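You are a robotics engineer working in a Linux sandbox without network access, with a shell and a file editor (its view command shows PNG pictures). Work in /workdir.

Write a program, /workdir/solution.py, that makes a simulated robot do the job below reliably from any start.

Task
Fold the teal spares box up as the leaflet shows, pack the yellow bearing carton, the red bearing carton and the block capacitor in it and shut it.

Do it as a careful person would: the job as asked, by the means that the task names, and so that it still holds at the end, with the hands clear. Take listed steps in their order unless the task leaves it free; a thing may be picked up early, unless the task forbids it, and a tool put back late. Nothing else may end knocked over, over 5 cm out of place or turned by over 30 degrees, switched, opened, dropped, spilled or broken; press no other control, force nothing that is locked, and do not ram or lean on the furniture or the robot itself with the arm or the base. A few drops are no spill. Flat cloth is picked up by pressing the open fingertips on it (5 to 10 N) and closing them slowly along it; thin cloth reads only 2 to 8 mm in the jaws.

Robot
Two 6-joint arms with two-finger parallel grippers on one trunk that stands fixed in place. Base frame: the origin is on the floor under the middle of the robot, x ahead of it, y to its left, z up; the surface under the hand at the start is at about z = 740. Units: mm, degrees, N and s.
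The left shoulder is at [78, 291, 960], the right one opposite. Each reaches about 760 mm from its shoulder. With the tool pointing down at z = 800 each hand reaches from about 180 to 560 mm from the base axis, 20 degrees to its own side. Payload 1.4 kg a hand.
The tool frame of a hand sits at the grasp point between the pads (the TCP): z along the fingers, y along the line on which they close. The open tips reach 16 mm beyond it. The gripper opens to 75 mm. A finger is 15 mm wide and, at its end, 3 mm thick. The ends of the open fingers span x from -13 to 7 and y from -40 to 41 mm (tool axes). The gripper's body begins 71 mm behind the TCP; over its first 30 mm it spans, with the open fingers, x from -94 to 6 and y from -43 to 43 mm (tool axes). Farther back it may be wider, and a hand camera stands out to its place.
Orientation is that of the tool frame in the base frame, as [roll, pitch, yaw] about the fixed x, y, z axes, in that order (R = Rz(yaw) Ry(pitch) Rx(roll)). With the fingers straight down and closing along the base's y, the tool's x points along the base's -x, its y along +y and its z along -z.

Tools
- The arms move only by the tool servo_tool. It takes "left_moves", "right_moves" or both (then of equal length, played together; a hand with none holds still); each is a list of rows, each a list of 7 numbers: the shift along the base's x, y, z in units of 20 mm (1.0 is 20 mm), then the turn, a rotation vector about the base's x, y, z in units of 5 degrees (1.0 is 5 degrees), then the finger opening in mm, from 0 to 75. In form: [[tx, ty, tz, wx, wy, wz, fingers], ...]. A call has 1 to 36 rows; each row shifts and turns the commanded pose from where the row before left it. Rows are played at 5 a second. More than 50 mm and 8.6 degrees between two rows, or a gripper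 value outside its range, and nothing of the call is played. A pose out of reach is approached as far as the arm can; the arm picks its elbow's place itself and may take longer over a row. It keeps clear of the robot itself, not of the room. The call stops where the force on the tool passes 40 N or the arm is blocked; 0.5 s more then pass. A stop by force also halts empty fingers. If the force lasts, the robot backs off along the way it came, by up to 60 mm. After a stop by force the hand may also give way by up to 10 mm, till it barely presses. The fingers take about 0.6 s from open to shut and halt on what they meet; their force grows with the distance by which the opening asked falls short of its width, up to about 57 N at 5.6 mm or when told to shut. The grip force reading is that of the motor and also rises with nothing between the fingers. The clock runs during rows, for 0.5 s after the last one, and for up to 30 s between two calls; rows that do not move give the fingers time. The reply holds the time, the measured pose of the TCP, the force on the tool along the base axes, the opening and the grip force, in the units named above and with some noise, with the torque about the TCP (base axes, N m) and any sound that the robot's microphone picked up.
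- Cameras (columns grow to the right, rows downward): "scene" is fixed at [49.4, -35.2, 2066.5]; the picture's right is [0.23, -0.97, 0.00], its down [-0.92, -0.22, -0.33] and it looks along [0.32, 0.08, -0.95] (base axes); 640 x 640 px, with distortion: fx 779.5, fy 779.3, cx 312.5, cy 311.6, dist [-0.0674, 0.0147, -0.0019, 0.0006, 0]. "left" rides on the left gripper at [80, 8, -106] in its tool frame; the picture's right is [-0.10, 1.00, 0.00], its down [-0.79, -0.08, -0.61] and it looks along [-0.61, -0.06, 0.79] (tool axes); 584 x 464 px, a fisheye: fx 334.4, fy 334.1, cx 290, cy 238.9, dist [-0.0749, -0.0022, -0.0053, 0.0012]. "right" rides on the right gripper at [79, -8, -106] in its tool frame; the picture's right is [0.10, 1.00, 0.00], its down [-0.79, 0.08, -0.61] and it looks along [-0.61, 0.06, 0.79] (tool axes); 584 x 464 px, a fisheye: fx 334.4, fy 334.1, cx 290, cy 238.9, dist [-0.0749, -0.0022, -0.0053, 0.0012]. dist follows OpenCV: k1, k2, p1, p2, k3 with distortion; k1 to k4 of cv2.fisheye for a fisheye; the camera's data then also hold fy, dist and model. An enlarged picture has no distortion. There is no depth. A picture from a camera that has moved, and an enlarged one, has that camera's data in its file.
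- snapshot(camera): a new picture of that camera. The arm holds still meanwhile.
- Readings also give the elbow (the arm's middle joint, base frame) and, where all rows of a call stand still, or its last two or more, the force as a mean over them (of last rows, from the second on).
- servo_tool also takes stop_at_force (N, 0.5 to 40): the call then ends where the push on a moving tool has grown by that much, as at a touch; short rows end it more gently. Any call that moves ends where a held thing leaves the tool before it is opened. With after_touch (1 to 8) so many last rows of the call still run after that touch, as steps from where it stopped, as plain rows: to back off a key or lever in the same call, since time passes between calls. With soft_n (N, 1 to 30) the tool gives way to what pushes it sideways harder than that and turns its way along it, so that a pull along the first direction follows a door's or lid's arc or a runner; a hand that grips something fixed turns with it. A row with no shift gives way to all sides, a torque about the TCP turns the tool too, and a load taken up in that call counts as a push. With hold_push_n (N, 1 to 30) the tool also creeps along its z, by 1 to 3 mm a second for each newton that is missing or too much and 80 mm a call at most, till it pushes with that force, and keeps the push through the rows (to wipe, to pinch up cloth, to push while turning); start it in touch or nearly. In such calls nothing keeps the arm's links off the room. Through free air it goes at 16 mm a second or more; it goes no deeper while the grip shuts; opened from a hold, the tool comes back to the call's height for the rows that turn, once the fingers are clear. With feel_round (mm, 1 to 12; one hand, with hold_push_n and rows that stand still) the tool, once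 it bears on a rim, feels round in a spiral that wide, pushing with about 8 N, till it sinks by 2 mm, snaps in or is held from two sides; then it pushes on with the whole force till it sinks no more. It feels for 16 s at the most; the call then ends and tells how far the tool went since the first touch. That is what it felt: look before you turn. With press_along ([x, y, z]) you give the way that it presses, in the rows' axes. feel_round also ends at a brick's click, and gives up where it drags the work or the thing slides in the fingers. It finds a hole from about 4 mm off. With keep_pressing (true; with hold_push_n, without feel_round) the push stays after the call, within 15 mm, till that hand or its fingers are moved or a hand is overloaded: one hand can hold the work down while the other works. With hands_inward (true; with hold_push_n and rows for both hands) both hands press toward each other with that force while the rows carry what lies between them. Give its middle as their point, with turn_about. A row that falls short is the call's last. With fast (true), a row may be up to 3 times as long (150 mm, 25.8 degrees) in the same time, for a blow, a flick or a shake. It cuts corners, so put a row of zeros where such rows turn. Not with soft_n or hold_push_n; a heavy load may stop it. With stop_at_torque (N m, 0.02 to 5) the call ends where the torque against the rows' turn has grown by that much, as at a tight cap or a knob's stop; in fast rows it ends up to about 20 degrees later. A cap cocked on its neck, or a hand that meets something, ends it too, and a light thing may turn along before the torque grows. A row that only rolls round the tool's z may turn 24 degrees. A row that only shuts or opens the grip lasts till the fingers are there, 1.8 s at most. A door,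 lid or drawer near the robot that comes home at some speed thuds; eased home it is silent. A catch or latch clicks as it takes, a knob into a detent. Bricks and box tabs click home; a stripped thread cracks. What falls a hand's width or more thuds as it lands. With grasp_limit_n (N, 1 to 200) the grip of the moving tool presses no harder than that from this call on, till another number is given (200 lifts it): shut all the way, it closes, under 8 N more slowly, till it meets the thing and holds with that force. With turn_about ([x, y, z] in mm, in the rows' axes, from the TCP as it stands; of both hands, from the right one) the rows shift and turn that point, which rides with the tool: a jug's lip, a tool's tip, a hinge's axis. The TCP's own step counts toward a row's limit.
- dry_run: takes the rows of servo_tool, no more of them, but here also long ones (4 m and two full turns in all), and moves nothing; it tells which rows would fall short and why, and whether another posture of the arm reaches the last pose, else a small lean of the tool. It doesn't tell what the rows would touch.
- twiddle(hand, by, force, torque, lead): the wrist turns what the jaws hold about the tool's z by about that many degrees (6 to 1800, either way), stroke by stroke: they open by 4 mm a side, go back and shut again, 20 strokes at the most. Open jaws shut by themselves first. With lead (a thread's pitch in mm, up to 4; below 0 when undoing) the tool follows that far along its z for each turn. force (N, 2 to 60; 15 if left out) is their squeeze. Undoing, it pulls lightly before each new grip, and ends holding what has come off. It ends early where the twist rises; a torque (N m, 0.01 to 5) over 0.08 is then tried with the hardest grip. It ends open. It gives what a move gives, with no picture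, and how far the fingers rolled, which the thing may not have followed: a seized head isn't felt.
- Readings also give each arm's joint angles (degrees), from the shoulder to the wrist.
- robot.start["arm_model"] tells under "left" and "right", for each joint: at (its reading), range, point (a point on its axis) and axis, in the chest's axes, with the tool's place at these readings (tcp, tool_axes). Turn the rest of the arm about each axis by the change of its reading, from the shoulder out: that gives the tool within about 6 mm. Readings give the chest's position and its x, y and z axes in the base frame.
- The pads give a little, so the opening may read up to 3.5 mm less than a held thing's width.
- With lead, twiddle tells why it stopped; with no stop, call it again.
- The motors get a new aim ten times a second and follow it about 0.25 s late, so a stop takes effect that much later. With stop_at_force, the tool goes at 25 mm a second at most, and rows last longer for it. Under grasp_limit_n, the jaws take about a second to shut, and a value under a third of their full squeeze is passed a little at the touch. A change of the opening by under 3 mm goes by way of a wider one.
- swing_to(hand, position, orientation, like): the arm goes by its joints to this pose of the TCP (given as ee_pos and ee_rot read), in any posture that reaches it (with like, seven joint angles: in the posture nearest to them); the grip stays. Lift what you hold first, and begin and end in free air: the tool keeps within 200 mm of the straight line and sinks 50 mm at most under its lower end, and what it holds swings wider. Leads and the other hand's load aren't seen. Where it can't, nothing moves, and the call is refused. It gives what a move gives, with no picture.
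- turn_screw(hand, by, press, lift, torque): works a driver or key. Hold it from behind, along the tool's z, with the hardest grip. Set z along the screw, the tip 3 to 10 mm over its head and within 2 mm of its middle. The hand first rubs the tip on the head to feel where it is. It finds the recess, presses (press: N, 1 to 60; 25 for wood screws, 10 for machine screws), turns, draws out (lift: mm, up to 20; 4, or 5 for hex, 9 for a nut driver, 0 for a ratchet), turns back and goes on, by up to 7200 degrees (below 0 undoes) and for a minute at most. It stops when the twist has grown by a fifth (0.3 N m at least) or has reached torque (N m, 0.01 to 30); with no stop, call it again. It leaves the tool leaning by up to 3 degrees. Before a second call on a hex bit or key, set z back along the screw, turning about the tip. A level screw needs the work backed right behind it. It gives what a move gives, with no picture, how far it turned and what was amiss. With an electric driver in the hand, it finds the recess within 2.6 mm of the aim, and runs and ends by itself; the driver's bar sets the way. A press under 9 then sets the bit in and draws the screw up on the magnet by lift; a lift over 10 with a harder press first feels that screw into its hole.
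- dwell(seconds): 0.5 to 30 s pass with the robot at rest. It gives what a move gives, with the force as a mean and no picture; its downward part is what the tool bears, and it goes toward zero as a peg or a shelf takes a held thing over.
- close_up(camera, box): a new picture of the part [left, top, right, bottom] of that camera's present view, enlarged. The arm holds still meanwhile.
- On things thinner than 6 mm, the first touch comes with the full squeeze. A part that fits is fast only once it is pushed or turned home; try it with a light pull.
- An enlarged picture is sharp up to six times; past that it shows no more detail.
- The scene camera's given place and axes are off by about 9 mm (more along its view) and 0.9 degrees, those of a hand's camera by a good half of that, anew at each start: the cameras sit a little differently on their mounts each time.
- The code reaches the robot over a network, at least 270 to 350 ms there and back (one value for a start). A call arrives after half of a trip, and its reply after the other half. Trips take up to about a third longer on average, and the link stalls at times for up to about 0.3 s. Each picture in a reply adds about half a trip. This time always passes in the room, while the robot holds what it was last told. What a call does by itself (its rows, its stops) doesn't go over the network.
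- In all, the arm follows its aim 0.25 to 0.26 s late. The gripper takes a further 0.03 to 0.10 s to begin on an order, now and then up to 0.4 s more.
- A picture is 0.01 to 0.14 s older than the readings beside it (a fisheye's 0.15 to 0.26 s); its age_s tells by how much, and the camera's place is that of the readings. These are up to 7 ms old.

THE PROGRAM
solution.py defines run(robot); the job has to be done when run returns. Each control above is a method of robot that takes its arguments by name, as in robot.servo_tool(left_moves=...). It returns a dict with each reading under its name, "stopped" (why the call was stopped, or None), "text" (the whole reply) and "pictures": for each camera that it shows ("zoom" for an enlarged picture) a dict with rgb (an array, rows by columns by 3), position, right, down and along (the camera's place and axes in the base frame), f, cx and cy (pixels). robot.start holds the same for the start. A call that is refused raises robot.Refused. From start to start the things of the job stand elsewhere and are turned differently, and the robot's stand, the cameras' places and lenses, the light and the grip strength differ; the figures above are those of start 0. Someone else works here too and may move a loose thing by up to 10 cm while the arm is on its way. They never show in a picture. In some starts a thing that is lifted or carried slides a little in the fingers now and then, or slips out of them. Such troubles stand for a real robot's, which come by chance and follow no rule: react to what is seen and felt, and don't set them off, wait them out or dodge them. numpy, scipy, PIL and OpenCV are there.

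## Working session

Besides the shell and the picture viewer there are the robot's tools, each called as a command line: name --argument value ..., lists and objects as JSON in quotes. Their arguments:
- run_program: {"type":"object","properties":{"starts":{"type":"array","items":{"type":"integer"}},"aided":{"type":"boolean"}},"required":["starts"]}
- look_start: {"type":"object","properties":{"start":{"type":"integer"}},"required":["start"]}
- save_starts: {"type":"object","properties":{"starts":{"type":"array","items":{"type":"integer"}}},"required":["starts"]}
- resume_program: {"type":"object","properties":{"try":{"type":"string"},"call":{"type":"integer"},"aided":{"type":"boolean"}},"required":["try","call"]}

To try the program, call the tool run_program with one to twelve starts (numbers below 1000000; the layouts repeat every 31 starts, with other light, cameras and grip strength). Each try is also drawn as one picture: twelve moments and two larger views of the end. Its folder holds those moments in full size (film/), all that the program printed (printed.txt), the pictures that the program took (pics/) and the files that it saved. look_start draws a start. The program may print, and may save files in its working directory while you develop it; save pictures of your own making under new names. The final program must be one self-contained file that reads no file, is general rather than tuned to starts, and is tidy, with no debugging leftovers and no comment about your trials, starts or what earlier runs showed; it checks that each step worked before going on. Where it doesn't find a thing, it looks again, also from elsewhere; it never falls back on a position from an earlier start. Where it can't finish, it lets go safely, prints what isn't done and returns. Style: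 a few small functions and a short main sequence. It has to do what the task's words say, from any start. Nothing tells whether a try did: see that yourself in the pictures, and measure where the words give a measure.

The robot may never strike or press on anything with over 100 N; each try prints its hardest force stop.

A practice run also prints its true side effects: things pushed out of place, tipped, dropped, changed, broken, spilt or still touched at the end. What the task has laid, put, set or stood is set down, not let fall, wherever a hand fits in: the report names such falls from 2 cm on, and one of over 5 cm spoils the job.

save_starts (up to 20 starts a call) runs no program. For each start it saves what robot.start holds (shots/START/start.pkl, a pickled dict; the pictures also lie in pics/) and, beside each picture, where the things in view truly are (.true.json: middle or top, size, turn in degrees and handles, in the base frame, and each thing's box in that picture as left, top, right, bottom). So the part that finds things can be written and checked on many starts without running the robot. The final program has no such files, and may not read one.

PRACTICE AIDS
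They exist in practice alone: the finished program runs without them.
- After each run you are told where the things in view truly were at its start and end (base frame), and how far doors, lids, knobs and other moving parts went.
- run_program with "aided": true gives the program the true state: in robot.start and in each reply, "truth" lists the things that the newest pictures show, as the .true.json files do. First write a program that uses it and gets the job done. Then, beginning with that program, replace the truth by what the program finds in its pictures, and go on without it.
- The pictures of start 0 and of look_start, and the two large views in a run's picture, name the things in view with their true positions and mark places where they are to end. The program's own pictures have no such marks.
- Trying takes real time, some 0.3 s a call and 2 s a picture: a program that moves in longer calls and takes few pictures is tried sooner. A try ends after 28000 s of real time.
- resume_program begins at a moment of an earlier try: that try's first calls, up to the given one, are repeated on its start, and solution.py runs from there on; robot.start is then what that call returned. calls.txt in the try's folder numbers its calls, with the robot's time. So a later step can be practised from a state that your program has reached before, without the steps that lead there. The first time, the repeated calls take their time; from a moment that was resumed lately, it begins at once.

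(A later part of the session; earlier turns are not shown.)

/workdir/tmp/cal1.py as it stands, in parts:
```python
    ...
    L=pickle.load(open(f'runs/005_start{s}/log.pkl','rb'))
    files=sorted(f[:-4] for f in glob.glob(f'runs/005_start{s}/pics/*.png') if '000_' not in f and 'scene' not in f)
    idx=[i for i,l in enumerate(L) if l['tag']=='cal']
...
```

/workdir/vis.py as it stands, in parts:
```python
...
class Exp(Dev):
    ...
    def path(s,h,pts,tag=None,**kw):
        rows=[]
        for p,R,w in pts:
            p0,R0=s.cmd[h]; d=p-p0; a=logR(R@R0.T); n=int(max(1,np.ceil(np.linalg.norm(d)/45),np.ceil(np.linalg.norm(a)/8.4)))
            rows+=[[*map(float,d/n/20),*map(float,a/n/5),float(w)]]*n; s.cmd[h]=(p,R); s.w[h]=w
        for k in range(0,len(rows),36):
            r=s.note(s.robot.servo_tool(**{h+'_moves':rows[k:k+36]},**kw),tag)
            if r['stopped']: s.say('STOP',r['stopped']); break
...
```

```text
truly, at the end (base frame, mm): teal spares box middle [378.0, 80.0, 741.0], turned -176.0 degrees; teal spares box inside top [378.0, 78.0, 743.0], turned -176.0 degrees; bearing carton middle [406.0, 96.0, 751.0], turned -84.0 degrees; teal spares box wall top middle [373.0, 148.0, 790.0], turned to 87.9 degrees (shut 90.0, open 0.0); teal spares box front wall middle [372.0, 152.0, 766.0], turned to 89.4 degrees (shut 90.0, open 0.0); teal spares box inner wall middle [373.0, 144.0, 766.0], turned to 91.3 degrees (shut 90.0, open 0.0); teal spares box left front ear middle [420.0, 152.0, 766.0], turned to 89.6 degrees (shut 90.0, open 0.0); teal spares box lid middle [378.0, 73.0, 789.0], turned to 93.0 degrees (shut 90.0, open 0.0); teal spares box right lid wing middle [307.0, 70.0, 771.0], turned to 91.5 degrees (shut 90.0, open 0.0); teal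 spares box right side middle [301.0, 74.0, 766.0], turned to 89.3 degrees (shut 90.0, open 0.0); teal spares box left lid wing middle [449.0, 81.0, 771.0], turned to 94.0 degrees (shut 90.0, open 0.0); teal spares box left side middle [454.0, 86.0, 766.0], turned to 89.5 degrees (shut 90.0, open 0.0); teal spares box right back ear middle [333.0, 8.0, 766.0], turned to 89.4 degrees (shut 90.0, open 0.0); teal spares box back wall middle [383.0, 7.0, 766.0], turned to 87.4 degrees (shut 90.0, open 0.0); teal spares box left back ear middle [433.0, 15.0, 766.0], turned to 89.4 degrees (shut 90.0, open 0.0); box leaflet middle [750.0, 293.0, 873.0], turned -88.0 degrees
truly, parts that move: teal spares box left front ear turns from 90 (shut) to 0 (open) degrees: -0 at the start, -21 to 151.1 on the way, 89.6 at the end; teal spares box inner wall turns from 90 (shut) to 0 (open) degrees: 0 at the start, 0 to 111.1 on the way, 91.3 at the end; teal spares box wall top turns from 90 (shut) to 0 (open) degrees: -0 at the start, -0.2 to 97.9 on the way, 87.9 at the end; teal spares box right front ear turns from 90 (shut) to 0 (open) degrees: -0 at the start, -18.6 to 155.1 on the way, 89.6 at the end; teal spares box front wall turns from 90 (shut) to 0 (open) degrees: -0 at the start, -0.2 to 90.7 on the way, 89.4 at the end; teal spares box right side turns from 90 (shut) to 0 (open) degrees: -0 at the start, -0.1 to 142.7 on the way, 89.3 at the end; teal spares box left side turns from 90 (shut) to 0 (open) degrees: -0 at the start, -0.1 to 143.7 on the way, 89.5 at the end; teal spares box right back ear turns from 90 (shut) to 0 (open) degrees: 0 at the start, -17.4 to 155.6 on the way, 89.4 at the end

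start 1005: the program ran to its end; ended at 972 s after 441 calls; force stops 1, the hardest at 40 N; side effects: none; picture: runs/065_start1005/film.png
truly, at the start (base frame, mm): teal spares box middle [425.0, -50.0, 741.0], turned -100.0 degrees; bearing carton middle [650.0, 260.0, 748.0], turned -152.0 degrees; teal spares box inside top [426.0, -50.0, 743.0], turned -100.0 degrees; bearing carton middle [395.0, 227.0, 748.0], turned -174.0 degrees; block capacitor middle [459.0, -247.0, 750.0], turned -63.0 degrees; teal spares box right side middle [407.0, -149.0, 741.0], turned to -0.0 degrees (shut 90.0, open 0.0); teal spares box left front ear middle [346.0, 66.0, 741.0], turned to -0.0 degrees (shut 90.0, open 0.0); teal spares box right front ear middle [311.0, -132.0, 741.0], turned to -0.0 degrees (shut 90.0, open 0.0); teal spares box front wall middle [330.0, -33.0, 741.0], turned to -0.0 degrees (shut 90.0, open 0.0); teal spares box right back ear middle [501.0, -165.0, 741.0], turned to 0.0 degrees (shut 90.0, open 0.0); teal spares box inner wall middle [277.0, -24.0, 741.0], turned to 0.0 degrees (shut 90.0, open 0.0); teal spares box left side middle [442.0, 50.0, 741.0], turned to -0.0 degrees (shut 90.0, open 0.0); teal spares box wall top middle [303.0, -28.0, 741.0], turned to -0.0 degrees (shut 90.0, open 0.0); teal spares box back wall middle [519.0, -66.0, 741.0], turned to -0.0 degrees (shut 90.0, open 0.0); teal spares box right lid wing middle [595.0, -171.0, 741.0], turned to 0.0 degrees (shut 90.0, open 0.0); teal spares box left back ear middle [536.0, 33.0, 741.0], turned to 0.0 degrees (shut 90.0, open 0.0)
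truly, at the end (base frame, mm): teal spares box middle [360.0, 91.0, 741.0], turned -175.0 degrees; teal spares box inside top [360.0, 89.0, 743.0], turned -175.0 degrees; teal spares box wall top middle [354.0, 159.0, 790.0], turned to 89.1 degrees (shut 90.0, open 0.0); teal spares box front wall middle [354.0, 162.0, 766.0], turned to 89.4 degrees (shut 90.0, open 0.0); teal spares box inner wall middle [354.0, 155.0, 766.0], turned to 90.1 degrees (shut 90.0, open 0.0); teal spares box left front ear middle [401.0, 163.0, 766.0], turned to 89.6 degrees (shut 90.0, open 0.0); teal spares box lid middle [361.0, 84.0, 789.0], turned to 93.3 degrees (shut 90.0, open 0.0); teal spares box right lid wing middle [290.0, 80.0, 770.0], turned to 93.7 degrees (shut 90.0, open 0.0); teal spares box right side middle [284.0, 84.0, 766.0], turned to 89.4 degrees (shut 90.0, open 0.0); teal spares box left lid wing middle [431.0, 93.0, 770.0], turned to 93.0 degrees (shut 90.0, open 0.0); teal spares box left side middle [436.0, 97.0, 766.0], turned to 89.7 degrees (shut 90.0, open 0.0); teal spares box right back ear middle [316.0, 18.0, 766.0], turned to 89.4 degrees (shut 90.0, open 0.0); teal spares box back wall middle [366.0, 18.0, 766.0], turned to 87.4 degrees (shut 90.0, open 0.0); teal spares box left back ear middle [415.0, 27.0, 766.0], turned to 89.4 degrees (shut 90.0, open 0.0)
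truly, parts that move: teal spares box right side turns from 90 (shut) to 0 (open) degrees: -0 at the start, -0 to 143.3 on the way, 89.4 at the end; teal spares box left front ear turns from 90 (shut) to 0 (open) degrees: -0 at the start, -25.7 to 155.6 on the way, 89.6 at the end; teal spares box right front ear turns from 90 (shut) to 0 (open) degrees: -0 at the start, -20.3 to 155.4 on the way, 89.6 at the end; teal spares box front wall turns from 90 (shut) to 0 (open) degrees: -0 at the start, -2.2 to 90.6 on the way, 89.4 at the end; teal spares box right back ear turns from 90 (shut) to 0 (open) degrees: 0 at the start, -18.8 to 155.6 on the way, 89.4 at the end; teal spares box inner wall turns from 90 (shut) to 0 (open) degrees: 0 at the start, 0 to 110.7 on the way, 90.1 at the end; teal spares box left side turns from 90 (shut) to 0 (open) degrees: -0 at the start, -0.1 to 145.4 on the way, 89.7 at the end; teal spares box wall top turns from 90 (shut) to 0 (open) degrees: -0 at the start, -0.3 to 97.4 on the way, 89.1 at the end

start 1006: the program ran to its end; ended at 947 s after 412 calls; force stops 0; side effects: none; picture: runs/065_start1006/film.png
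truly, at the start (base frame, mm): teal spares box middle [415.0, -161.0, 741.0], turned -137.0 degrees; bearing carton middle [527.0, 192.0, 748.0], turned -44.0 degrees; teal spares box inside top [416.0, -162.0, 743.0], turned -137.0 degrees; bearing carton middle [427.0, 266.0, 748.0], turned 34.0 degrees; block capacitor middle [395.0, -395.0, 750.0], turned -140.0 degrees; teal spares box right front ear middle [275.0, -158.0, 741.0], turned to -0.0 degrees (shut 90.0, open 0.0); teal spares box inner wall middle [312.0, -51.0, 741.0], turned to 0.0 degrees (shut 90.0, open 0.0); teal spares box right side middle [341.0, -230.0, 741.0], turned to -0.0 degrees (shut 90.0, open 0.0); teal spares box left front ear middle [422.0, -21.0, 741.0], turned to -0.0 degrees (shut 90.0, open 0.0); teal spares box front wall middle [349.0, -91.0, 741.0], turned to -0.0 degrees (shut 90.0, open 0.0); teal spares box wall top middle [331.0, -71.0, 741.0], turned to -0.0 degrees (shut 90.0, open 0.0); teal spares box right back ear middle [406.0, -299.0, 741.0], turned to 0.0 degrees (shut 90.0, open 0.0); teal spares box back wall middle [480.0, -231.0, 741.0], turned to -0.0 degrees (shut 90.0, open 0.0); teal spares box left side middle [488.0, -92.0, 741.0], turned to -0.0 degrees (shut 90.0, open 0.0); teal spares box left back ear middle [553.0, -162.0, 741.0], turned to 0.0 degrees (shut 90.0, open 0.0); teal spares box right lid wing middle [478.0, -361.0, 741.0], turned to 0.0 degrees (shut 90.0, open 0.0)
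truly, at the end (base frame, mm): teal spares box middle [353.0, 89.0, 741.0], turned -176.0 degrees; teal spares box wall top middle [349.0, 157.0, 790.0], turned to 88.6 degrees (shut 90.0, open 0.0); teal spares box front wall middle [349.0, 161.0, 766.0], turned to 89.4 degrees (shut 90.0, open 0.0); teal spares box inner wall middle [349.0, 154.0, 766.0], turned to 90.5 degrees (shut 90.0, open 0.0); teal spares box left front ear middle [397.0, 160.0, 766.0], turned to 89.6 degrees (shut 90.0, open 0.0); teal spares box lid middle [354.0, 82.0, 788.0], turned to 93.6 degrees (shut 90.0, open 0.0); teal spares box right side middle [277.0, 84.0, 766.0], turned to 89.7 degrees (shut 90.0, open 0.0); teal spares box right lid wing middle [283.0, 80.0, 770.0], turned to 94.1 degrees (shut 90.0, open 0.0); teal spares box left side middle [430.0, 94.0, 766.0], turned to 89.4 degrees (shut 90.0, open 0.0); teal spares box right back ear middle [308.0, 17.0, 766.0], turned to 89.4 degrees (shut 90.0, open 0.0); teal spares box back wall middle [358.0, 16.0, 766.0], turned to 87.5 degrees (shut 90.0, open 0.0); teal spares box left back ear middle [407.0, 24.0, 766.0], turned to 89.4 degrees (shut 90.0, open 0.0); box leaflet middle [759.0, 232.0, 873.0], turned -89.0 degrees
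truly, parts that move: teal spares box right front ear turns from 90 (shut) to 0 (open) degrees: -0 at the start, -21.1 to 155.9 on the way, 89.6 at the end; teal spares box inner wall turns from 90 (shut) to 0 (open) degrees: 0 at the start, 0 to 110.3 on the way, 90.5 at the end; teal spares box right side turns from 90 (shut) to 0 (open) degrees: -0 at the start, -0 to 143.6 on the way, 89.7 at the end; teal spares box left front ear turns from 90 (shut) to 0 (open) degrees: -0 at the start, -27.9 to 153.3 on the way, 89.6 at the end; teal spares box front wall turns from 90 (shut) to 0 (open) degrees: -0 at the start, -1.9 to 90.6 on the way, 89.4 at the end; teal spares box wall top turns from 90 (shut) to 0 (open) degrees: -0 at the start, -0.3 to 97.6 on the way, 88.6 at the end; teal spares box right back ear turns from 90 (shut) to 0 (open) degrees: 0 at the start, -19 to 155.4 on the way, 89.4 at the end; teal spares box back wall turns from 90 (shut) to 0 (open) degrees: -0 at the start, -0.8 to 90.5 on the way, 87.5 at the end

start 1007: the program ran to its end; ended at 1027 s after 448 calls; force stops 0; side effects: none; picture: runs/065_start1007/film.png
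truly, at the start (base frame, mm): teal spares box middle [472.0, -115.0, 741.0], turned -109.0 degrees; bearing carton middle [400.0, 142.0, 748.0], turned 14.0 degrees; teal spares box inside top [473.0, -116.0, 743.0], turned -109.0 degrees; bearing carton middle [489.0, 52.0, 748.0], turned 81.0 degrees; block capacitor middle [240.0, -287.0, 750.0], turned -129.0 degrees; teal spares box right front ear middle [347.0, -179.0, 741.0], turned to -0.0 degrees (shut 90.0, open 0.0); teal spares box right side middle [439.0, -211.0, 741.0], turned to -0.0 degrees (shut 90.0, open 0.0); teal spares box front wall middle [381.0, -84.0, 741.0], turned to -0.0 degrees (shut 90.0, open 0.0); teal spares box wall top middle [355.0, -75.0, 741.0], turned to -0.0 degrees (shut 90.0, open 0.0); teal spares box inner wall middle [330.0, -67.0, 741.0], turned to 0.0 degrees (shut 90.0, open 0.0); teal spares box right back ear middle [529.0, -241.0, 741.0], turned to 0.0 degrees (shut 90.0, open 0.0); teal spares box back wall middle [562.0, -146.0, 741.0], turned to -0.0 degrees (shut 90.0, open 0.0); teal spares box left front ear middle [412.0, 11.0, 741.0], turned to -0.0 degrees (shut 90.0, open 0.0); teal spares box left side middle [504.0, -20.0, 741.0], turned to -0.0 degrees (shut 90.0, open 0.0); teal spares box right lid wing middle [622.0, -262.0, 741.0], turned to 0.0 degrees (shut 90.0, open 0.0); teal spares box left back ear middle [594.0, -51.0, 741.0], turned to 0.0 degrees (shut 90.0, open 0.0)
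truly, at the end (base frame, mm): teal spares box middle [363.0, 97.0, 741.0], turned -175.0 degrees; bearing carton middle [393.0, 109.0, 751.0], turned 4.0 degrees; teal spares box wall top middle [357.0, 165.0, 790.0], turned to 88.7 degrees (shut 90.0, open 0.0); teal spares box front wall middle [357.0, 168.0, 766.0], turned to 89.4 degrees (shut 90.0, open 0.0); teal spares box inner wall middle [358.0, 161.0, 766.0], turned to 90.4 degrees (shut 90.0, open 0.0); teal spares box lid flap middle [358.0, 157.0, 770.0], turned to 86.9 degrees (shut 90.0, open 0.0); teal spares box left front ear middle [405.0, 169.0, 766.0], turned to 89.6 degrees (shut 90.0, open 0.0); teal spares box lid middle [363.0, 90.0, 789.0], turned to 92.7 degrees (shut 90.0, open 0.0); teal spares box right lid wing middle [293.0, 87.0, 771.0], turned to 94.4 degrees (shut 90.0, open 0.0); teal spares box right side middle [286.0, 90.0, 766.0], turned to 89.2 degrees (shut 90.0, open 0.0); teal spares box left lid wing middle [434.0, 98.0, 771.0], turned to 93.7 degrees (shut 90.0, open 0.0); teal spares box left side middle [439.0, 103.0, 766.0], turned to 89.2 degrees (shut 90.0, open 0.0); teal spares box right back ear middle [319.0, 24.0, 766.0], turned to 89.4 degrees (shut 90.0, open 0.0); teal spares box back wall middle [369.0, 24.0, 766.0], turned to 87.4 degrees (shut 90.0, open 0.0); teal spares box left back ear middle [418.0, 32.0, 766.0], turned to 89.4 degrees (shut 90.0, open 0.0); box leaflet middle [677.0, 246.0, 873.0], turned -81.0 degrees
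truly, parts that move: teal spares box right front ear turns from 90 (shut) to 0 (open) degrees: -0 at the start, -18.2 to 155.9 on the way, 89.6 at the end; teal spares box right side turns from 90 (shut) to 0 (open) degrees: -0 at the start, -0 to 142.6 on the way, 89.2 at the end; teal spares box front wall turns from 90 (shut) to 0 (open) degrees: -0 at the start, -3.1 to 90.7 on the way, 89.4 at the end; teal spares box wall top turns from 90 (shut) to 0 (open) degrees: -0 at the start, -0.3 to 97.6 on the way, 88.7 at the end; teal spares box inner wall turns from 90 (shut) to 0 (open) degrees: 0 at the start, 0 to 111.2 on the way, 90.4 at the end; teal spares box right back ear turns from 90 (shut) to 0 (open) degrees: 0 at the start, -17.1 to 155.6 on the way, 89.4 at the end; teal spares box back wall turns from 90 (shut) to 0 (open) degrees: -0 at the start, -1 to 90.5 on the way, 87.4 at the end; teal spares box left front ear turns from 90 (shut) to 0 (open) degrees: -0 at the start, -24.3 to 154.7 on the way, 89.6 at the end

start 1008: the program ran to its end; ended at 974 s after 420 calls; force stops 0; side effects: none; picture: runs/065_start1008/film.png
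truly, at the start (base frame, mm): teal spares box middle [327.0, -21.0, 741.0], turned -102.0 degrees; bearing carton middle [243.0, 212.0, 748.0], turned 69.0 degrees; teal spares box inside top [329.0, -21.0, 743.0], turned -102.0 degrees; bearing carton middle [434.0, 222.0, 748.0], turned 39.0 degrees; block capacitor middle [376.0, -274.0, 750.0], turned 95.0 degrees; teal spares box right side middle [306.0, -119.0, 741.0], turned to -0.0 degrees (shut 90.0, open 0.0); teal spares box left side middle [349.0, 77.0, 741.0], turned to -0.0 degrees (shut 90.0, open 0.0); teal spares box right back ear middle [399.0, -139.0, 741.0], turned to 0.0 degrees (shut 90.0, open 0.0); teal spares box right front ear middle [211.0, -99.0, 741.0], turned to -0.0 degrees (shut 90.0, open 0.0); teal spares box back wall middle [421.0, -41.0, 741.0], turned to -0.0 degrees (shut 90.0, open 0.0); teal spares box front wall middle [234.0, -1.0, 741.0], turned to -0.0 degrees (shut 90.0, open 0.0); teal spares box left front ear middle [253.0, 98.0, 741.0], turned to -0.0 degrees (shut 90.0, open 0.0); teal spares box left back ear middle [442.0, 57.0, 741.0], turned to 0.0 degrees (shut 90.0, open 0.0); teal spares box wall top middle [207.0, 5.0, 741.0], turned to -0.0 degrees (shut 90.0, open 0.0); teal spares box inner wall middle [181.0, 11.0, 741.0], turned to 0.0 degrees (shut 90.0, open 0.0); teal spares box right lid wing middle [493.0, -149.0, 741.0], turned to 0.0 degrees (shut 90.0, open 0.0)
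truly, at the end (base frame, mm): teal spares box middle [361.0, 69.0, 741.0], turned -176.0 degrees; teal spares box inside top [361.0, 67.0, 743.0], turned -176.0 degrees; bearing carton middle [386.0, 89.0, 751.0], turned 6.0 degrees; teal spares box wall top middle [356.0, 137.0, 790.0], turned to 89.5 degrees (shut 90.0, open 0.0); teal spares box front wall middle [355.0, 141.0, 766.0], turned to 89.4 degrees (shut 90.0, open 0.0); teal spares box inner wall middle [356.0, 134.0, 766.0], turned to 89.6 degrees (shut 90.0, open 0.0); teal spares box left front ear middle [403.0, 141.0, 766.0], turned to 89.6 degrees (shut 90.0, open 0.0); teal spares box lid middle [361.0, 62.0, 788.0], turned to 93.6 degrees (shut 90.0, open 0.0); teal spares box right lid wing middle [290.0, 59.0, 770.0], turned to 92.0 degrees (shut 90.0, open 0.0); teal spares box right side middle [284.0, 63.0, 766.0], turned to 89.5 degrees (shut 90.0, open 0.0); teal spares box left side middle [437.0, 75.0, 766.0], turned to 89.4 degrees (shut 90.0, open 0.0); teal spares box right back ear middle [317.0, -3.0, 766.0], turned to 89.4 degrees (shut 90.0, open 0.0); teal spares box back wall middle [367.0, -3.0, 766.0], turned to 87.4 degrees (shut 90.0, open 0.0); teal spares box left back ear middle [416.0, 5.0, 766.0], turned to 89.4 degrees (shut 90.0, open 0.0); box leaflet middle [698.0, 338.0, 873.0], turned -88.0 degrees
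truly, parts that move: teal spares box right side turns from 90 (shut) to 0 (open) degrees: -0 at the start, -0 to 143.2 on the way, 89.5 at the end; teal spares box left side turns from 90 (shut) to 0 (open) degrees: -0 at the start, -0.1 to 145.5 on the way, 89.4 at the end; teal spares box right back ear turns from 90 (shut) to 0 (open) degrees: 0 at the start, -17.3 to 155.2 on the way, 89.4 at the end; teal spares box right front ear turns from 90 (shut) to 0 (open) degrees: -0 at the start, -19.9 to 155.4 on the way, 89.6 at the end; teal spares box back wall turns from 90 (shut) to 0 (open) degrees: -0 at the start, -1.5 to 90.5 on the way, 87.4 at the end; teal spares box front wall turns from 90 (shut) to 0 (open) degrees: -0 at the start, -1.2 to 90.6 on the way, 89.4 at the end; teal spares box left front ear turns from 90 (shut) to 0 (open) degrees: -0 at the start, -26 to 152.4 on the way, 89.6 at the end; teal spares box left back ear turns from 90 (shut) to 0 (open) degrees: 0 at the start, -25.9 to 155.4 on the way, 89.4 at the end

start 1009: the program ran to its end; ended at 997 s after 443 calls; force stops 0; side effects: none; picture: runs/065_start1009/film.png
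truly, at the start (base frame, mm): teal spares box middle [419.0, -137.0, 741.0], turned -111.0 degrees; bearing carton middle [489.0, 119.0, 748.0], turned 22.0 degrees; teal spares box inside top [421.0, -137.0, 743.0], turned -111.0 degrees; bearing carton middle [559.0, 155.0, 748.0], turned -96.0 degrees; block capacitor middle [615.0, -359.0, 750.0], turned -142.0 degrees; teal spares box right front ear middle [293.0, -196.0, 741.0], turned to -0.0 degrees (shut 90.0, open 0.0); teal spares box right side middle [384.0, -231.0, 741.0], turned to -0.0 degrees (shut 90.0, open 0.0); teal spares box left front ear middle [364.0, -8.0, 741.0], turned to -0.0 degrees (shut 90.0, open 0.0); teal spares box front wall middle [330.0, -103.0, 741.0], turned to -0.0 degrees (shut 90.0, open 0.0); teal spares box wall top middle [304.0, -93.0, 741.0], turned to -0.0 degrees (shut 90.0, open 0.0); teal spares box inner wall middle [279.0, -83.0, 741.0], turned to 0.0 degrees (shut 90.0, open 0.0); teal spares box right back ear middle [473.0, -264.0, 741.0], turned to 0.0 degrees (shut 90.0, open 0.0); teal spares box back wall middle [509.0, -171.0, 741.0], turned to -0.0 degrees (shut 90.0, open 0.0); teal spares box left side middle [455.0, -42.0, 741.0], turned to -0.0 degrees (shut 90.0, open 0.0); teal spares box right lid wing middle [564.0, -288.0, 741.0], turned to 0.0 degrees (shut 90.0, open 0.0); teal spares box left back ear middle [544.0, -76.0, 741.0], turned to 0.0 degrees (shut 90.0, open 0.0)
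truly, at the end (base frame, mm): teal spares box middle [364.0, 91.0, 741.0], turned -174.0 degrees; teal spares box wall top middle [356.0, 159.0, 790.0], turned to 89.3 degrees (shut 90.0, open 0.0); teal spares box front wall middle [355.0, 162.0, 766.0], turned to 89.4 degrees (shut 90.0, open 0.0); teal spares box inner wall middle [356.0, 155.0, 766.0], turned to 89.9 degrees (shut 90.0, open 0.0); teal spares box left front ear middle [403.0, 164.0, 766.0], turned to 89.6 degrees (shut 90.0, open 0.0); teal spares box lid middle [364.0, 84.0, 788.0], turned to 93.6 degrees (shut 90.0, open 0.0); teal spares box right lid wing middle [294.0, 78.0, 770.0], turned to 93.0 degrees (shut 90.0, open 0.0); teal spares box right side middle [287.0, 82.0, 766.0], turned to 89.4 degrees (shut 90.0, open 0.0); teal spares box left lid wing middle [435.0, 94.0, 770.0], turned to 92.0 degrees (shut 90.0, open 0.0); teal spares box left side middle [440.0, 99.0, 766.0], turned to 89.4 degrees (shut 90.0, open 0.0); teal spares box right back ear middle [322.0, 17.0, 766.0], turned to 89.4 degrees (shut 90.0, open 0.0); teal spares box back wall middle [372.0, 18.0, 766.0], turned to 87.4 degrees (shut 90.0, open 0.0); teal spares box left back ear middle [421.0, 28.0, 766.0], turned to 89.4 degrees (shut 90.0, open 0.0); box leaflet middle [731.0, 243.0, 873.0], turned -92.0 degrees
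truly, parts that move: teal spares box right front ear turns from 90 (shut) to 0 (open) degrees: -0 at the start, -18.1 to 155.3 on the way, 89.6 at the end; teal spares box right side turns from 90 (shut) to 0 (open) degrees: -0 at the start, -0 to 142.6 on the way, 89.4 at the end; teal spares box left front ear turns from 90 (shut) to 0 (open) degrees: -0 at the start, -23.1 to 154.3 on the way, 89.6 at the end; teal spares box front wall turns from 90 (shut) to 0 (open) degrees: -0 at the start, -1.7 to 90.7 on the way, 89.4 at the end; teal spares box wall top turns from 90 (shut) to 0 (open) degrees: -0 at the start, -0.2 to 97.6 on the way, 89.3 at the end; teal spares box inner wall turns from 90 (shut) to 0 (open) degrees: 0 at the start, 0 to 110.4 on the way, 89.9 at the end; teal spares box right back ear turns from 90 (shut) to 0 (open) degrees: 0 at the start, -17.9 to 155.4 on the way, 89.4 at the end; teal spares box back wall turns from 90 (shut) to 0 (open) degrees: -0 at the start, -1.4 to 90.5 on the way, 87.4 at the end

start 1010: the program ran to its end; ended at 1092 s after 492 calls; force stops 0; side effects: none; picture: runs/065_start1010/film.png
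truly, at the start (base frame, mm): teal spares box middle [343.0, -24.0, 741.0], turned 166.0 degrees; bearing carton middle [475.0, 174.0, 748.0], turned -21.0 degrees; teal spares box inside top [342.0, -25.0, 743.0], turned 166.0 degrees; bearing carton middle [595.0, 101.0, 748.0], turned 10.0 degrees; block capacitor middle [723.0, -255.0, 750.0], turned 32.0 degrees; teal spares box right back ear middle [223.0, -92.0, 741.0], turned to 0.0 degrees (shut 90.0, open 0.0); teal spares box back wall middle [320.0, -117.0, 741.0], turned to -0.0 degrees (shut 90.0, open 0.0); teal spares box right lid wing middle [210.0, -186.0, 741.0], turned to 0.0 degrees (shut 90.0, open 0.0); teal spares box right side middle [245.0, 0.0, 741.0], turned to -0.0 degrees (shut 90.0, open 0.0); teal spares box lid middle [299.0, -205.0, 741.0], turned to -0.0 degrees (shut 90.0, open 0.0); teal spares box left back ear middle [418.0, -140.0, 741.0], turned to 0.0 degrees (shut 90.0, open 0.0); teal spares box left lid wing middle [385.0, -229.0, 741.0], turned to 0.0 degrees (shut 90.0, open 0.0); teal spares box lid flap middle [278.0, -288.0, 741.0], turned to 0.0 degrees (shut 90.0, open 0.0); teal spares box left side middle [441.0, -48.0, 741.0], turned to -0.0 degrees (shut 90.0, open 0.0); teal spares box right front ear middle [268.0, 95.0, 741.0], turned to -0.0 degrees (shut 90.0, open 0.0); teal spares box front wall middle [366.0, 69.0, 741.0], turned to -0.0 degrees (shut 90.0, open 0.0)
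truly, at the end (base frame, mm): teal spares box middle [361.0, 90.0, 741.0], turned -177.0 degrees; bearing carton middle [330.0, 103.0, 751.0], turned 5.0 degrees; teal spares box inside top [361.0, 88.0, 743.0], turned -177.0 degrees; bearing carton middle [389.0, 113.0, 751.0], turned -85.0 degrees; teal spares box wall top middle [357.0, 158.0, 790.0], turned to 89.0 degrees (shut 90.0, open 0.0); teal spares box front wall middle [357.0, 162.0, 766.0], turned to 89.4 degrees (shut 90.0, open 0.0); teal spares box inner wall middle [357.0, 154.0, 766.0], turned to 90.2 degrees (shut 90.0, open 0.0); teal spares box lid flap middle [357.0, 150.0, 770.0], turned to 86.8 degrees (shut 90.0, open 0.0); teal spares box left front ear middle [404.0, 161.0, 766.0], turned to 89.6 degrees (shut 90.0, open 0.0); teal spares box lid middle [361.0, 83.0, 789.0], turned to 92.8 degrees (shut 90.0, open 0.0); teal spares box right lid wing middle [291.0, 81.0, 771.0], turned to 94.1 degrees (shut 90.0, open 0.0); teal spares box right side middle [284.0, 85.0, 766.0], turned to 89.2 degrees (shut 90.0, open 0.0); teal spares box left side middle [438.0, 94.0, 766.0], turned to 89.2 degrees (shut 90.0, open 0.0); teal spares box right back ear middle [315.0, 19.0, 766.0], turned to 89.4 degrees (shut 90.0, open 0.0); teal spares box back wall middle [365.0, 17.0, 766.0], turned to 87.4 degrees (shut 90.0, open 0.0); teal spares box left back ear middle [415.0, 24.0, 766.0], turned to 89.4 degrees (shut 90.0, open 0.0)
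truly, parts that move: teal spares box right back ear turns from 90 (shut) to 0 (open) degrees: 0 at the start, -17.4 to 155.5 on the way, 89.4 at the end; teal spares box back wall turns from 90 (shut) to 0 (open) degrees: -0 at the start, -2.1 to 90.5 on the way, 87.4 at the end; teal spares box right lid wing turns from 90 (shut) to 0 (open) degrees: 0 at the start, 0 to 170 on the way, 94.1 at the end; teal spares box right side turns from 90 (shut) to 0 (open) degrees: -0 at the start, -0 to 143 on the way, 89.2 at the end; teal spares box lid turns from 90 (shut) to 0 (open) degrees: -0 at the start, -0.3 to 92.8 on the way, 92.8 at the end; teal spares box left back ear turns from 90 (shut) to 0 (open) degrees: 0 at the start, -27.9 to 155 on the way, 89.4 at the end; teal spares box left lid wing turns from 90 (shut) to 0 (open) degrees: 0 at the start, 0 to 172 on the way, 94.7 at the end; teal spares box lid flap turns from 90 (shut) to 0 (open) degrees: 0 at the start, 0 to 112.8 on the way, 86.8 at the end
```

```bash
cd /workdir; wc -c runs/065_*/printed.txt | cat; ls runs/065_start999 runs/065_start999/film; cat tmp/leafmove.py; grep -n snapshot runs/065_start999/calls.txt | tail -8 | cut -c1-100; grep -n -i "stop" runs/065_start1005/calls.txt | cut -c1-200 | head; cat mont.py
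```

```text
0 runs/065_start1000/printed.txt
0 runs/065_start1001/printed.txt
0 runs/065_start1002/printed.txt
0 runs/065_start1003/printed.txt
0 runs/065_start1004/printed.txt
0 runs/065_start1005/printed.txt
0 runs/065_start1006/printed.txt
0 runs/065_start1007/printed.txt
0 runs/065_start1008/printed.txt
0 runs/065_start1009/printed.txt
0 runs/065_start1010/printed.txt
0 runs/065_start999/printed.txt
0 total
runs/065_start999:
calls.txt
film
film.png
pics
printed.txt
solution.py

runs/065_start999/film:
00_0s.png
01_36s.png
02_76s.png
03_114s.png
04_164s.png
05_228s.png
06_324s.png
07_454s.png
08_623s.png
09_731s.png
10_866s.png
11_985s.png
"""leaflet places seen per layout over runs"""
import pickle,sys,glob,re,collections; sys.path.insert(0,'/workdir')
from spy import *
D=collections.defaultdict(list)
for fn in sorted(glob.glob(f'/workdir/runs/{sys.argv[1]}_start*/log.pkl')):
    i=int(re.search(r'start(\d+)',fn).group(1))
    try: looks,_=pickle.load(open(fn,'rb'))
    except Exception as e: continue
    for l in looks:
        t=l.get('truth',{}).get('box leaflet')
        if t and (int(t['centre'][0]),int(t['centre'][1]),int(t['yaw'])) not in [d[1] for d in D[i%31]]: D[i%31].append((f"{fn.split('/')[3][:3]}_{i}@{l['n']}",(int(t['centre'][0]),int(t['centre'][1]),int(t['yaw']))))
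for i in sorted(D):
    if len(D[i])>1: print(i,D[i])
print(sorted(D))
pickle.dump({i:d[0][1] for i,d in D.items()},open('/workdir/tmp/leaf.pkl','wb'))
372:372 833.9 s snapshot
377:377 843.2 s snapshot
379:379 849.2 s snapshot
382:382 853.8 s snapshot
401:401 908.0 s snapshot
405:405 917.3 s snapshot
413:413 929.5 s snapshot
434:434 977.6 s snapshot
#!/usr/bin/env python3
import cv2,sys,numpy as np,os
# usage: mont.py cols width [-g gain] files...
a=sys.argv[1:]; cols=int(a[0]); W=int(a[1]); a=a[2:]; g=1
if a[0]=='-g': g=float(a[1]); a=a[2:]
ims=[]; os.system("rm -f /workdir/tmp/a.png"); a=[f for f in a if os.path.exists(f) or print("missing",f)]
for f in a:
    i=cv2.imread(f); i=cv2.resize(i,(W,int(W*i.shape[0]/i.shape[1])),interpolation=cv2.INTER_AREA)
    if g!=1: i=(255*(i/255.)**(1/g)).astype('u1')
    cv2.putText(i,os.path.basename(f)[:-4],(3,14),0,0.5,(0,255,255),1,cv2.LINE_AA); ims.append(i)
H=max(i.shape[0] for i in ims)
ims=[cv2.copyMakeBorder(i,0,H-i.shape[0],0,0,0) for i in ims]
while len(ims)%cols: ims.append(ims[0]*0)
cv2.imwrite('/workdir/tmp/a.png',np.vstack([np.hstack(ims[k:k+cols]) for k in range(0,len(ims),cols)]))
```

```bash
cd /workdir; cat > tmp/verify.py <<'E'
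"""verify.py RUN: the program's last picture of the open packed box, its last picture, and the scene before/after"""
import sys,glob,re,cv2,numpy as np,os
runs=sorted(glob.glob(f'/workdir/runs/{sys.argv[1]}_start*'),key=lambda d:int(d.split('start')[1]))
def tile(ims,cols): 
    while len(ims)%cols: ims.append(ims[0]*0)
    return np.vstack([np.hstack(ims[k:k+cols]) for k in range(0,len(ims),cols)])
def lab(i,t,W):
    i=cv2.resize(i,(W,int(W*i.shape[0]/i.shape[1])),interpolation=cv2.INTER_AREA); i=(255*(i/255.)**0.75).astype('u1'); cv2.putText(i,t,(3,14),0,0.5,(0,255,255),1,cv2.LINE_AA); return i
A,B,C=[],[],[]
for d in runs:
    n=d.split('start')[1]; pics=sorted(glob.glob(d+'/pics/*.png'),key=lambda p:int(os.path.basename(p).split('_')[0]))
    print(n,len(pics),[os.path.basename(p)[:-4] for p in pics[-8:]])
    A.append(lab(cv2.imread(pics[-7]),n,400)); B.append(lab(cv2.imread(pics[-1]),n,400))
    fl=sorted(glob.glob(d+'/film/*.png')); a,b=cv2.imread(fl[0]),cv2.imread(fl[-1]); C.append(lab(cv2.addWeighted(a,.35,b,.65,0),n,400))
for k,v in zip('abc',(A,B,C)): cv2.imwrite(f'/workdir/tmp/v{k}.png',tile(v,4))
E
python3 tmp/verify.py 065 | cut -c1-150
```

```text
999 88 ['425_right', '430_right', '432_left', '435_right', '455_left', '460_right', '468_left', '490_left']
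1000 95 ['436_right', '441_right', '443_left', '446_right', '466_left', '471_right', '478_left', '495_left']
1001 112 ['470_right', '472_left', '474_left', '477_right', '498_left', '503_right', '511_left', '529_left']
1002 84 ['401_right', '406_right', '408_left', '411_right', '431_left', '435_right', '443_left', '461_left']
1003 91 ['438_right', '443_right', '446_left', '449_right', '470_left', '474_right', '482_left', '500_left']
1004 86 ['421_right', '427_right', '429_left', '432_right', '452_left', '456_right', '465_left', '486_left']
1005 85 ['425_right', '430_right', '432_left', '435_right', '456_left', '461_right', '468_left', '490_left']
1006 79 ['397_right', '402_right', '404_left', '407_right', '427_left', '432_right', '439_left', '463_left']
1007 87 ['440_right', '445_right', '447_left', '450_right', '471_left', '475_right', '484_left', '500_left']
1008 84 ['409_right', '414_right', '416_left', '419_right', '440_left', '445_right', '452_left', '472_left']
1009 92 ['429_right', '434_right', '436_left', '439_right', '459_left', '464_right', '472_left', '495_left']
1010 112 ['482_right', '487_right', '489_left', '493_right', '514_left', '518_right', '526_left', '545_left']
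```

View /workdir/tmp/va.png

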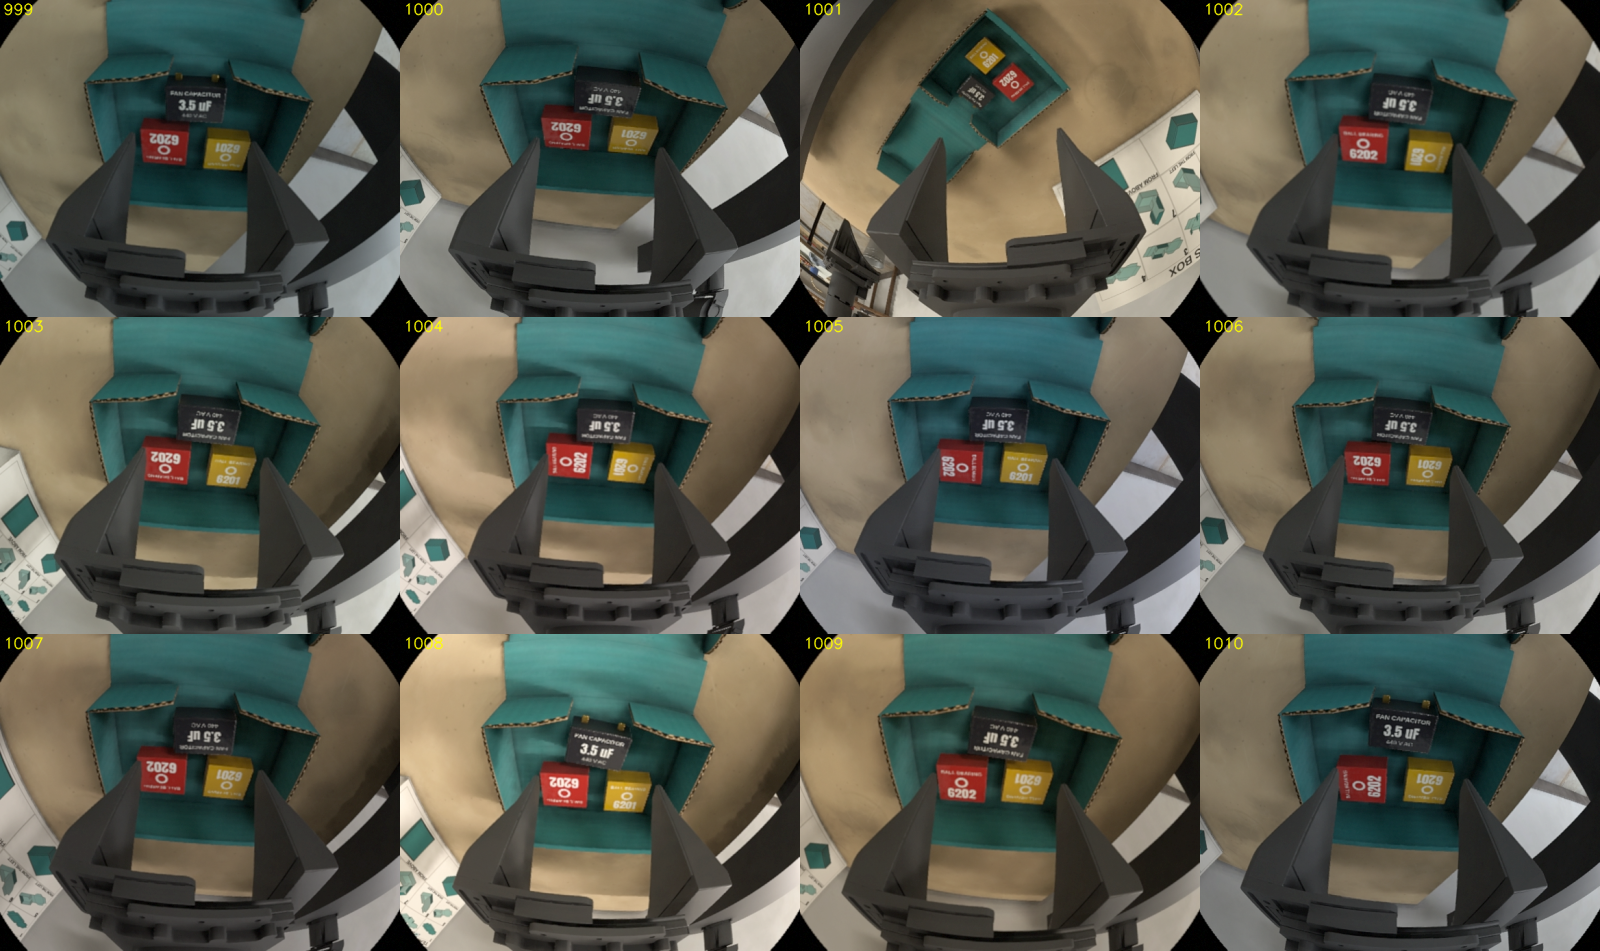

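View /workdir/tmp/vb.png

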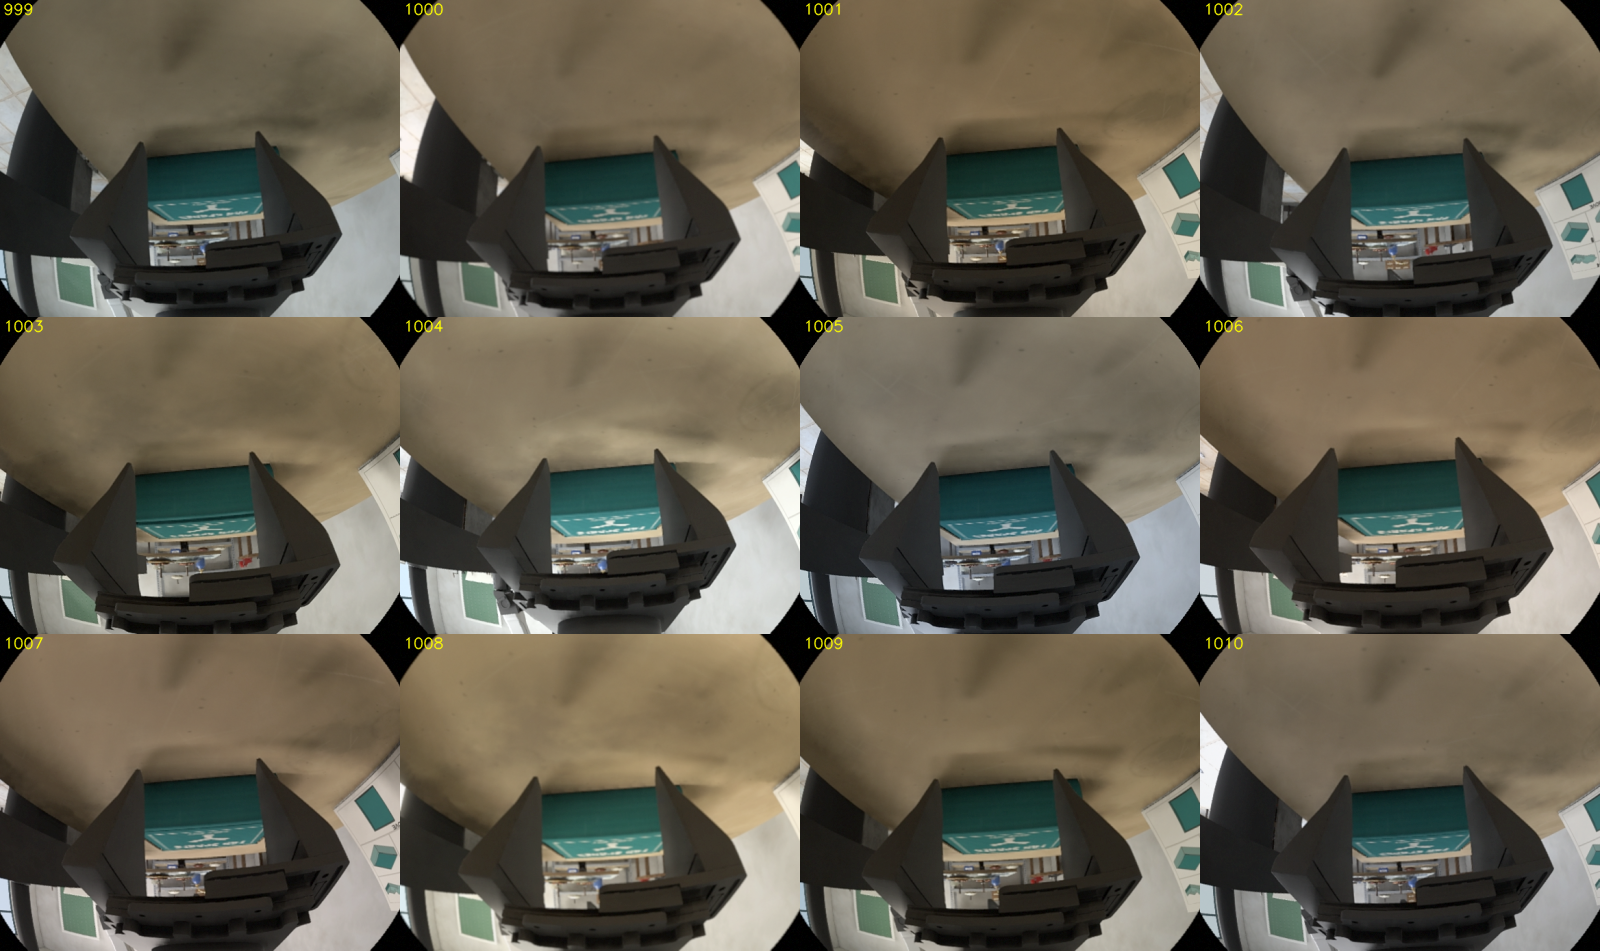

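View /workdir/tmp/vc.png

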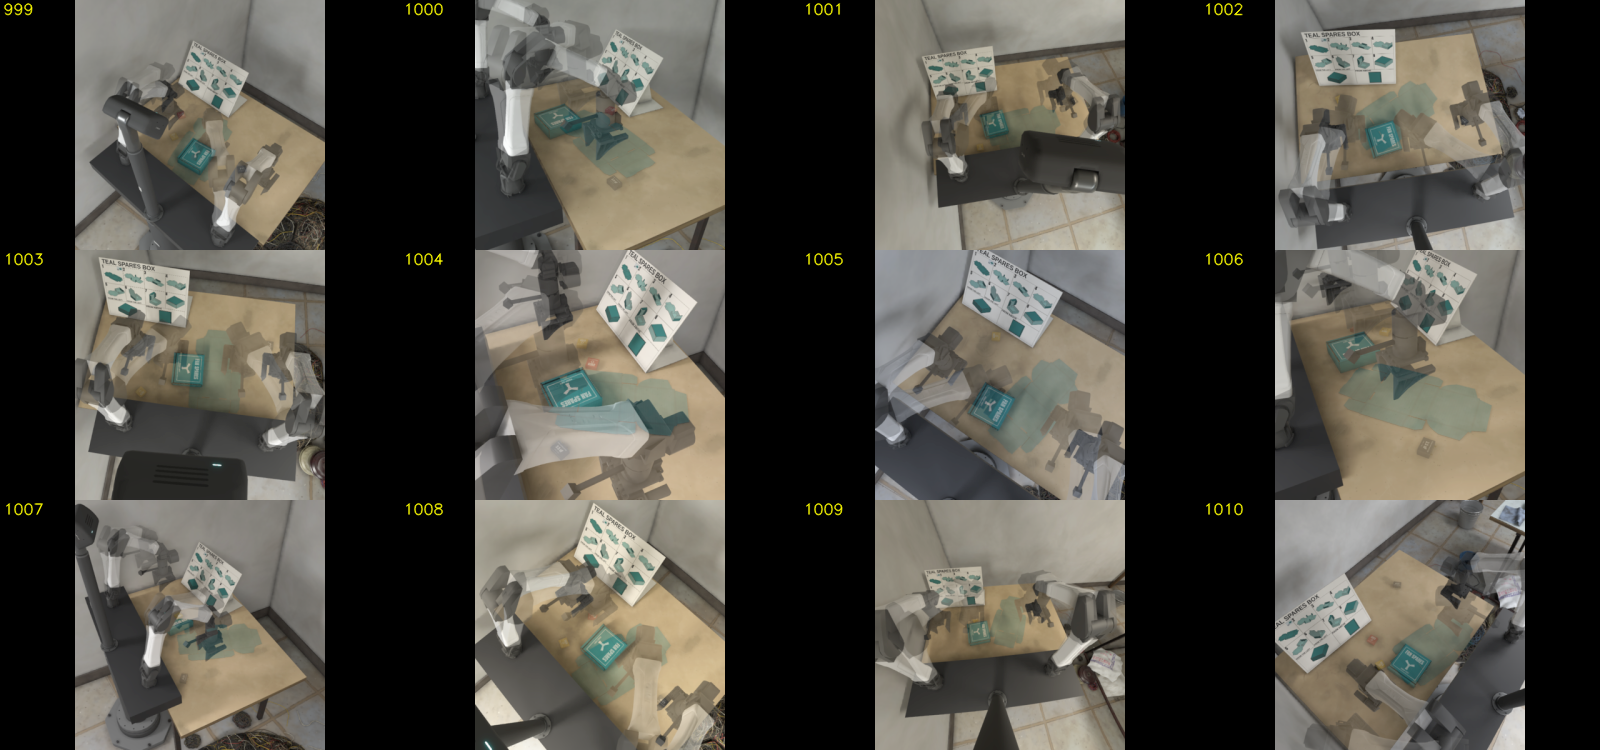

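```bash
cd /workdir; ls runs/065_start1001/pics/*.png | xargs -n1 basename | sed 's/.png//;s/_left/l/;s/_right/r/' | tail -40 | tr '\n' ' '; echo; ls runs/065_start1010/pics/*.png | xargs -n1 basename | sed 's/.png//;s/_left/l/;s/_right/r/' | tr '\n' ' '; echo; tail -4 runs/065_start1003/calls.txt | cut -c1-80; cp solution.py tmp/solution_065.py; cat > solution.py <<'E'
def run(robot):
    for _ in range(6):
        r = robot.dwell(seconds=30)
        print(r["time"], [(t["name"][16:], t["now"]) for t in r.get("truth", []) if t["name"].endswith(("lid", "back wall"))])
E
```

```text
356r 363r 365l 368r 379r 381l 384r 391r 395l 401l 406l 408l 414l 419l 421r 431l 432l 433r 435l 437r 439l 441r 443l 445r 447l 449r 451l 453r 455r 457r 459r 465r 470r 472l 474l 477r 498l 503r 511l 529l 
000l 000r 000_scene 005_zoom 007_zoom 008l 012_zoom 015_zoom 016r 017l 018r 021l 023r 026l 037l 040l 042l 054l 057r 059r 062r 064r 068r 080r 083l 084r 091l 094r 102r 105l 106r 112l 114l 118r 141r 144r 149r 152l 160l 162r 165l 190l 193l 198l 200l 204r 213r 215l 218r 228r 230r 233l 242l 244r 247l 256l 259l 267r 271l 299l 301l 307l 309r 316r 319l 322r 341r 344r 351r 353l 356r 375r 377r 385r 387l 390r 401r 403l 408l 413l 415l 421l 426l 428r 434r 436r 437l 438r 441l 443r 445l 447r 449l 451r 453l 455r 457l 459r 461l 463r 465l 467r 471r 477r 482r 487r 489l 493r 514l 518r 526l 545l 
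444 989.4 s dwell
445 989.8 s snapshot
446 993.4 s servo_tool
447 997.3 s servo_tool
```

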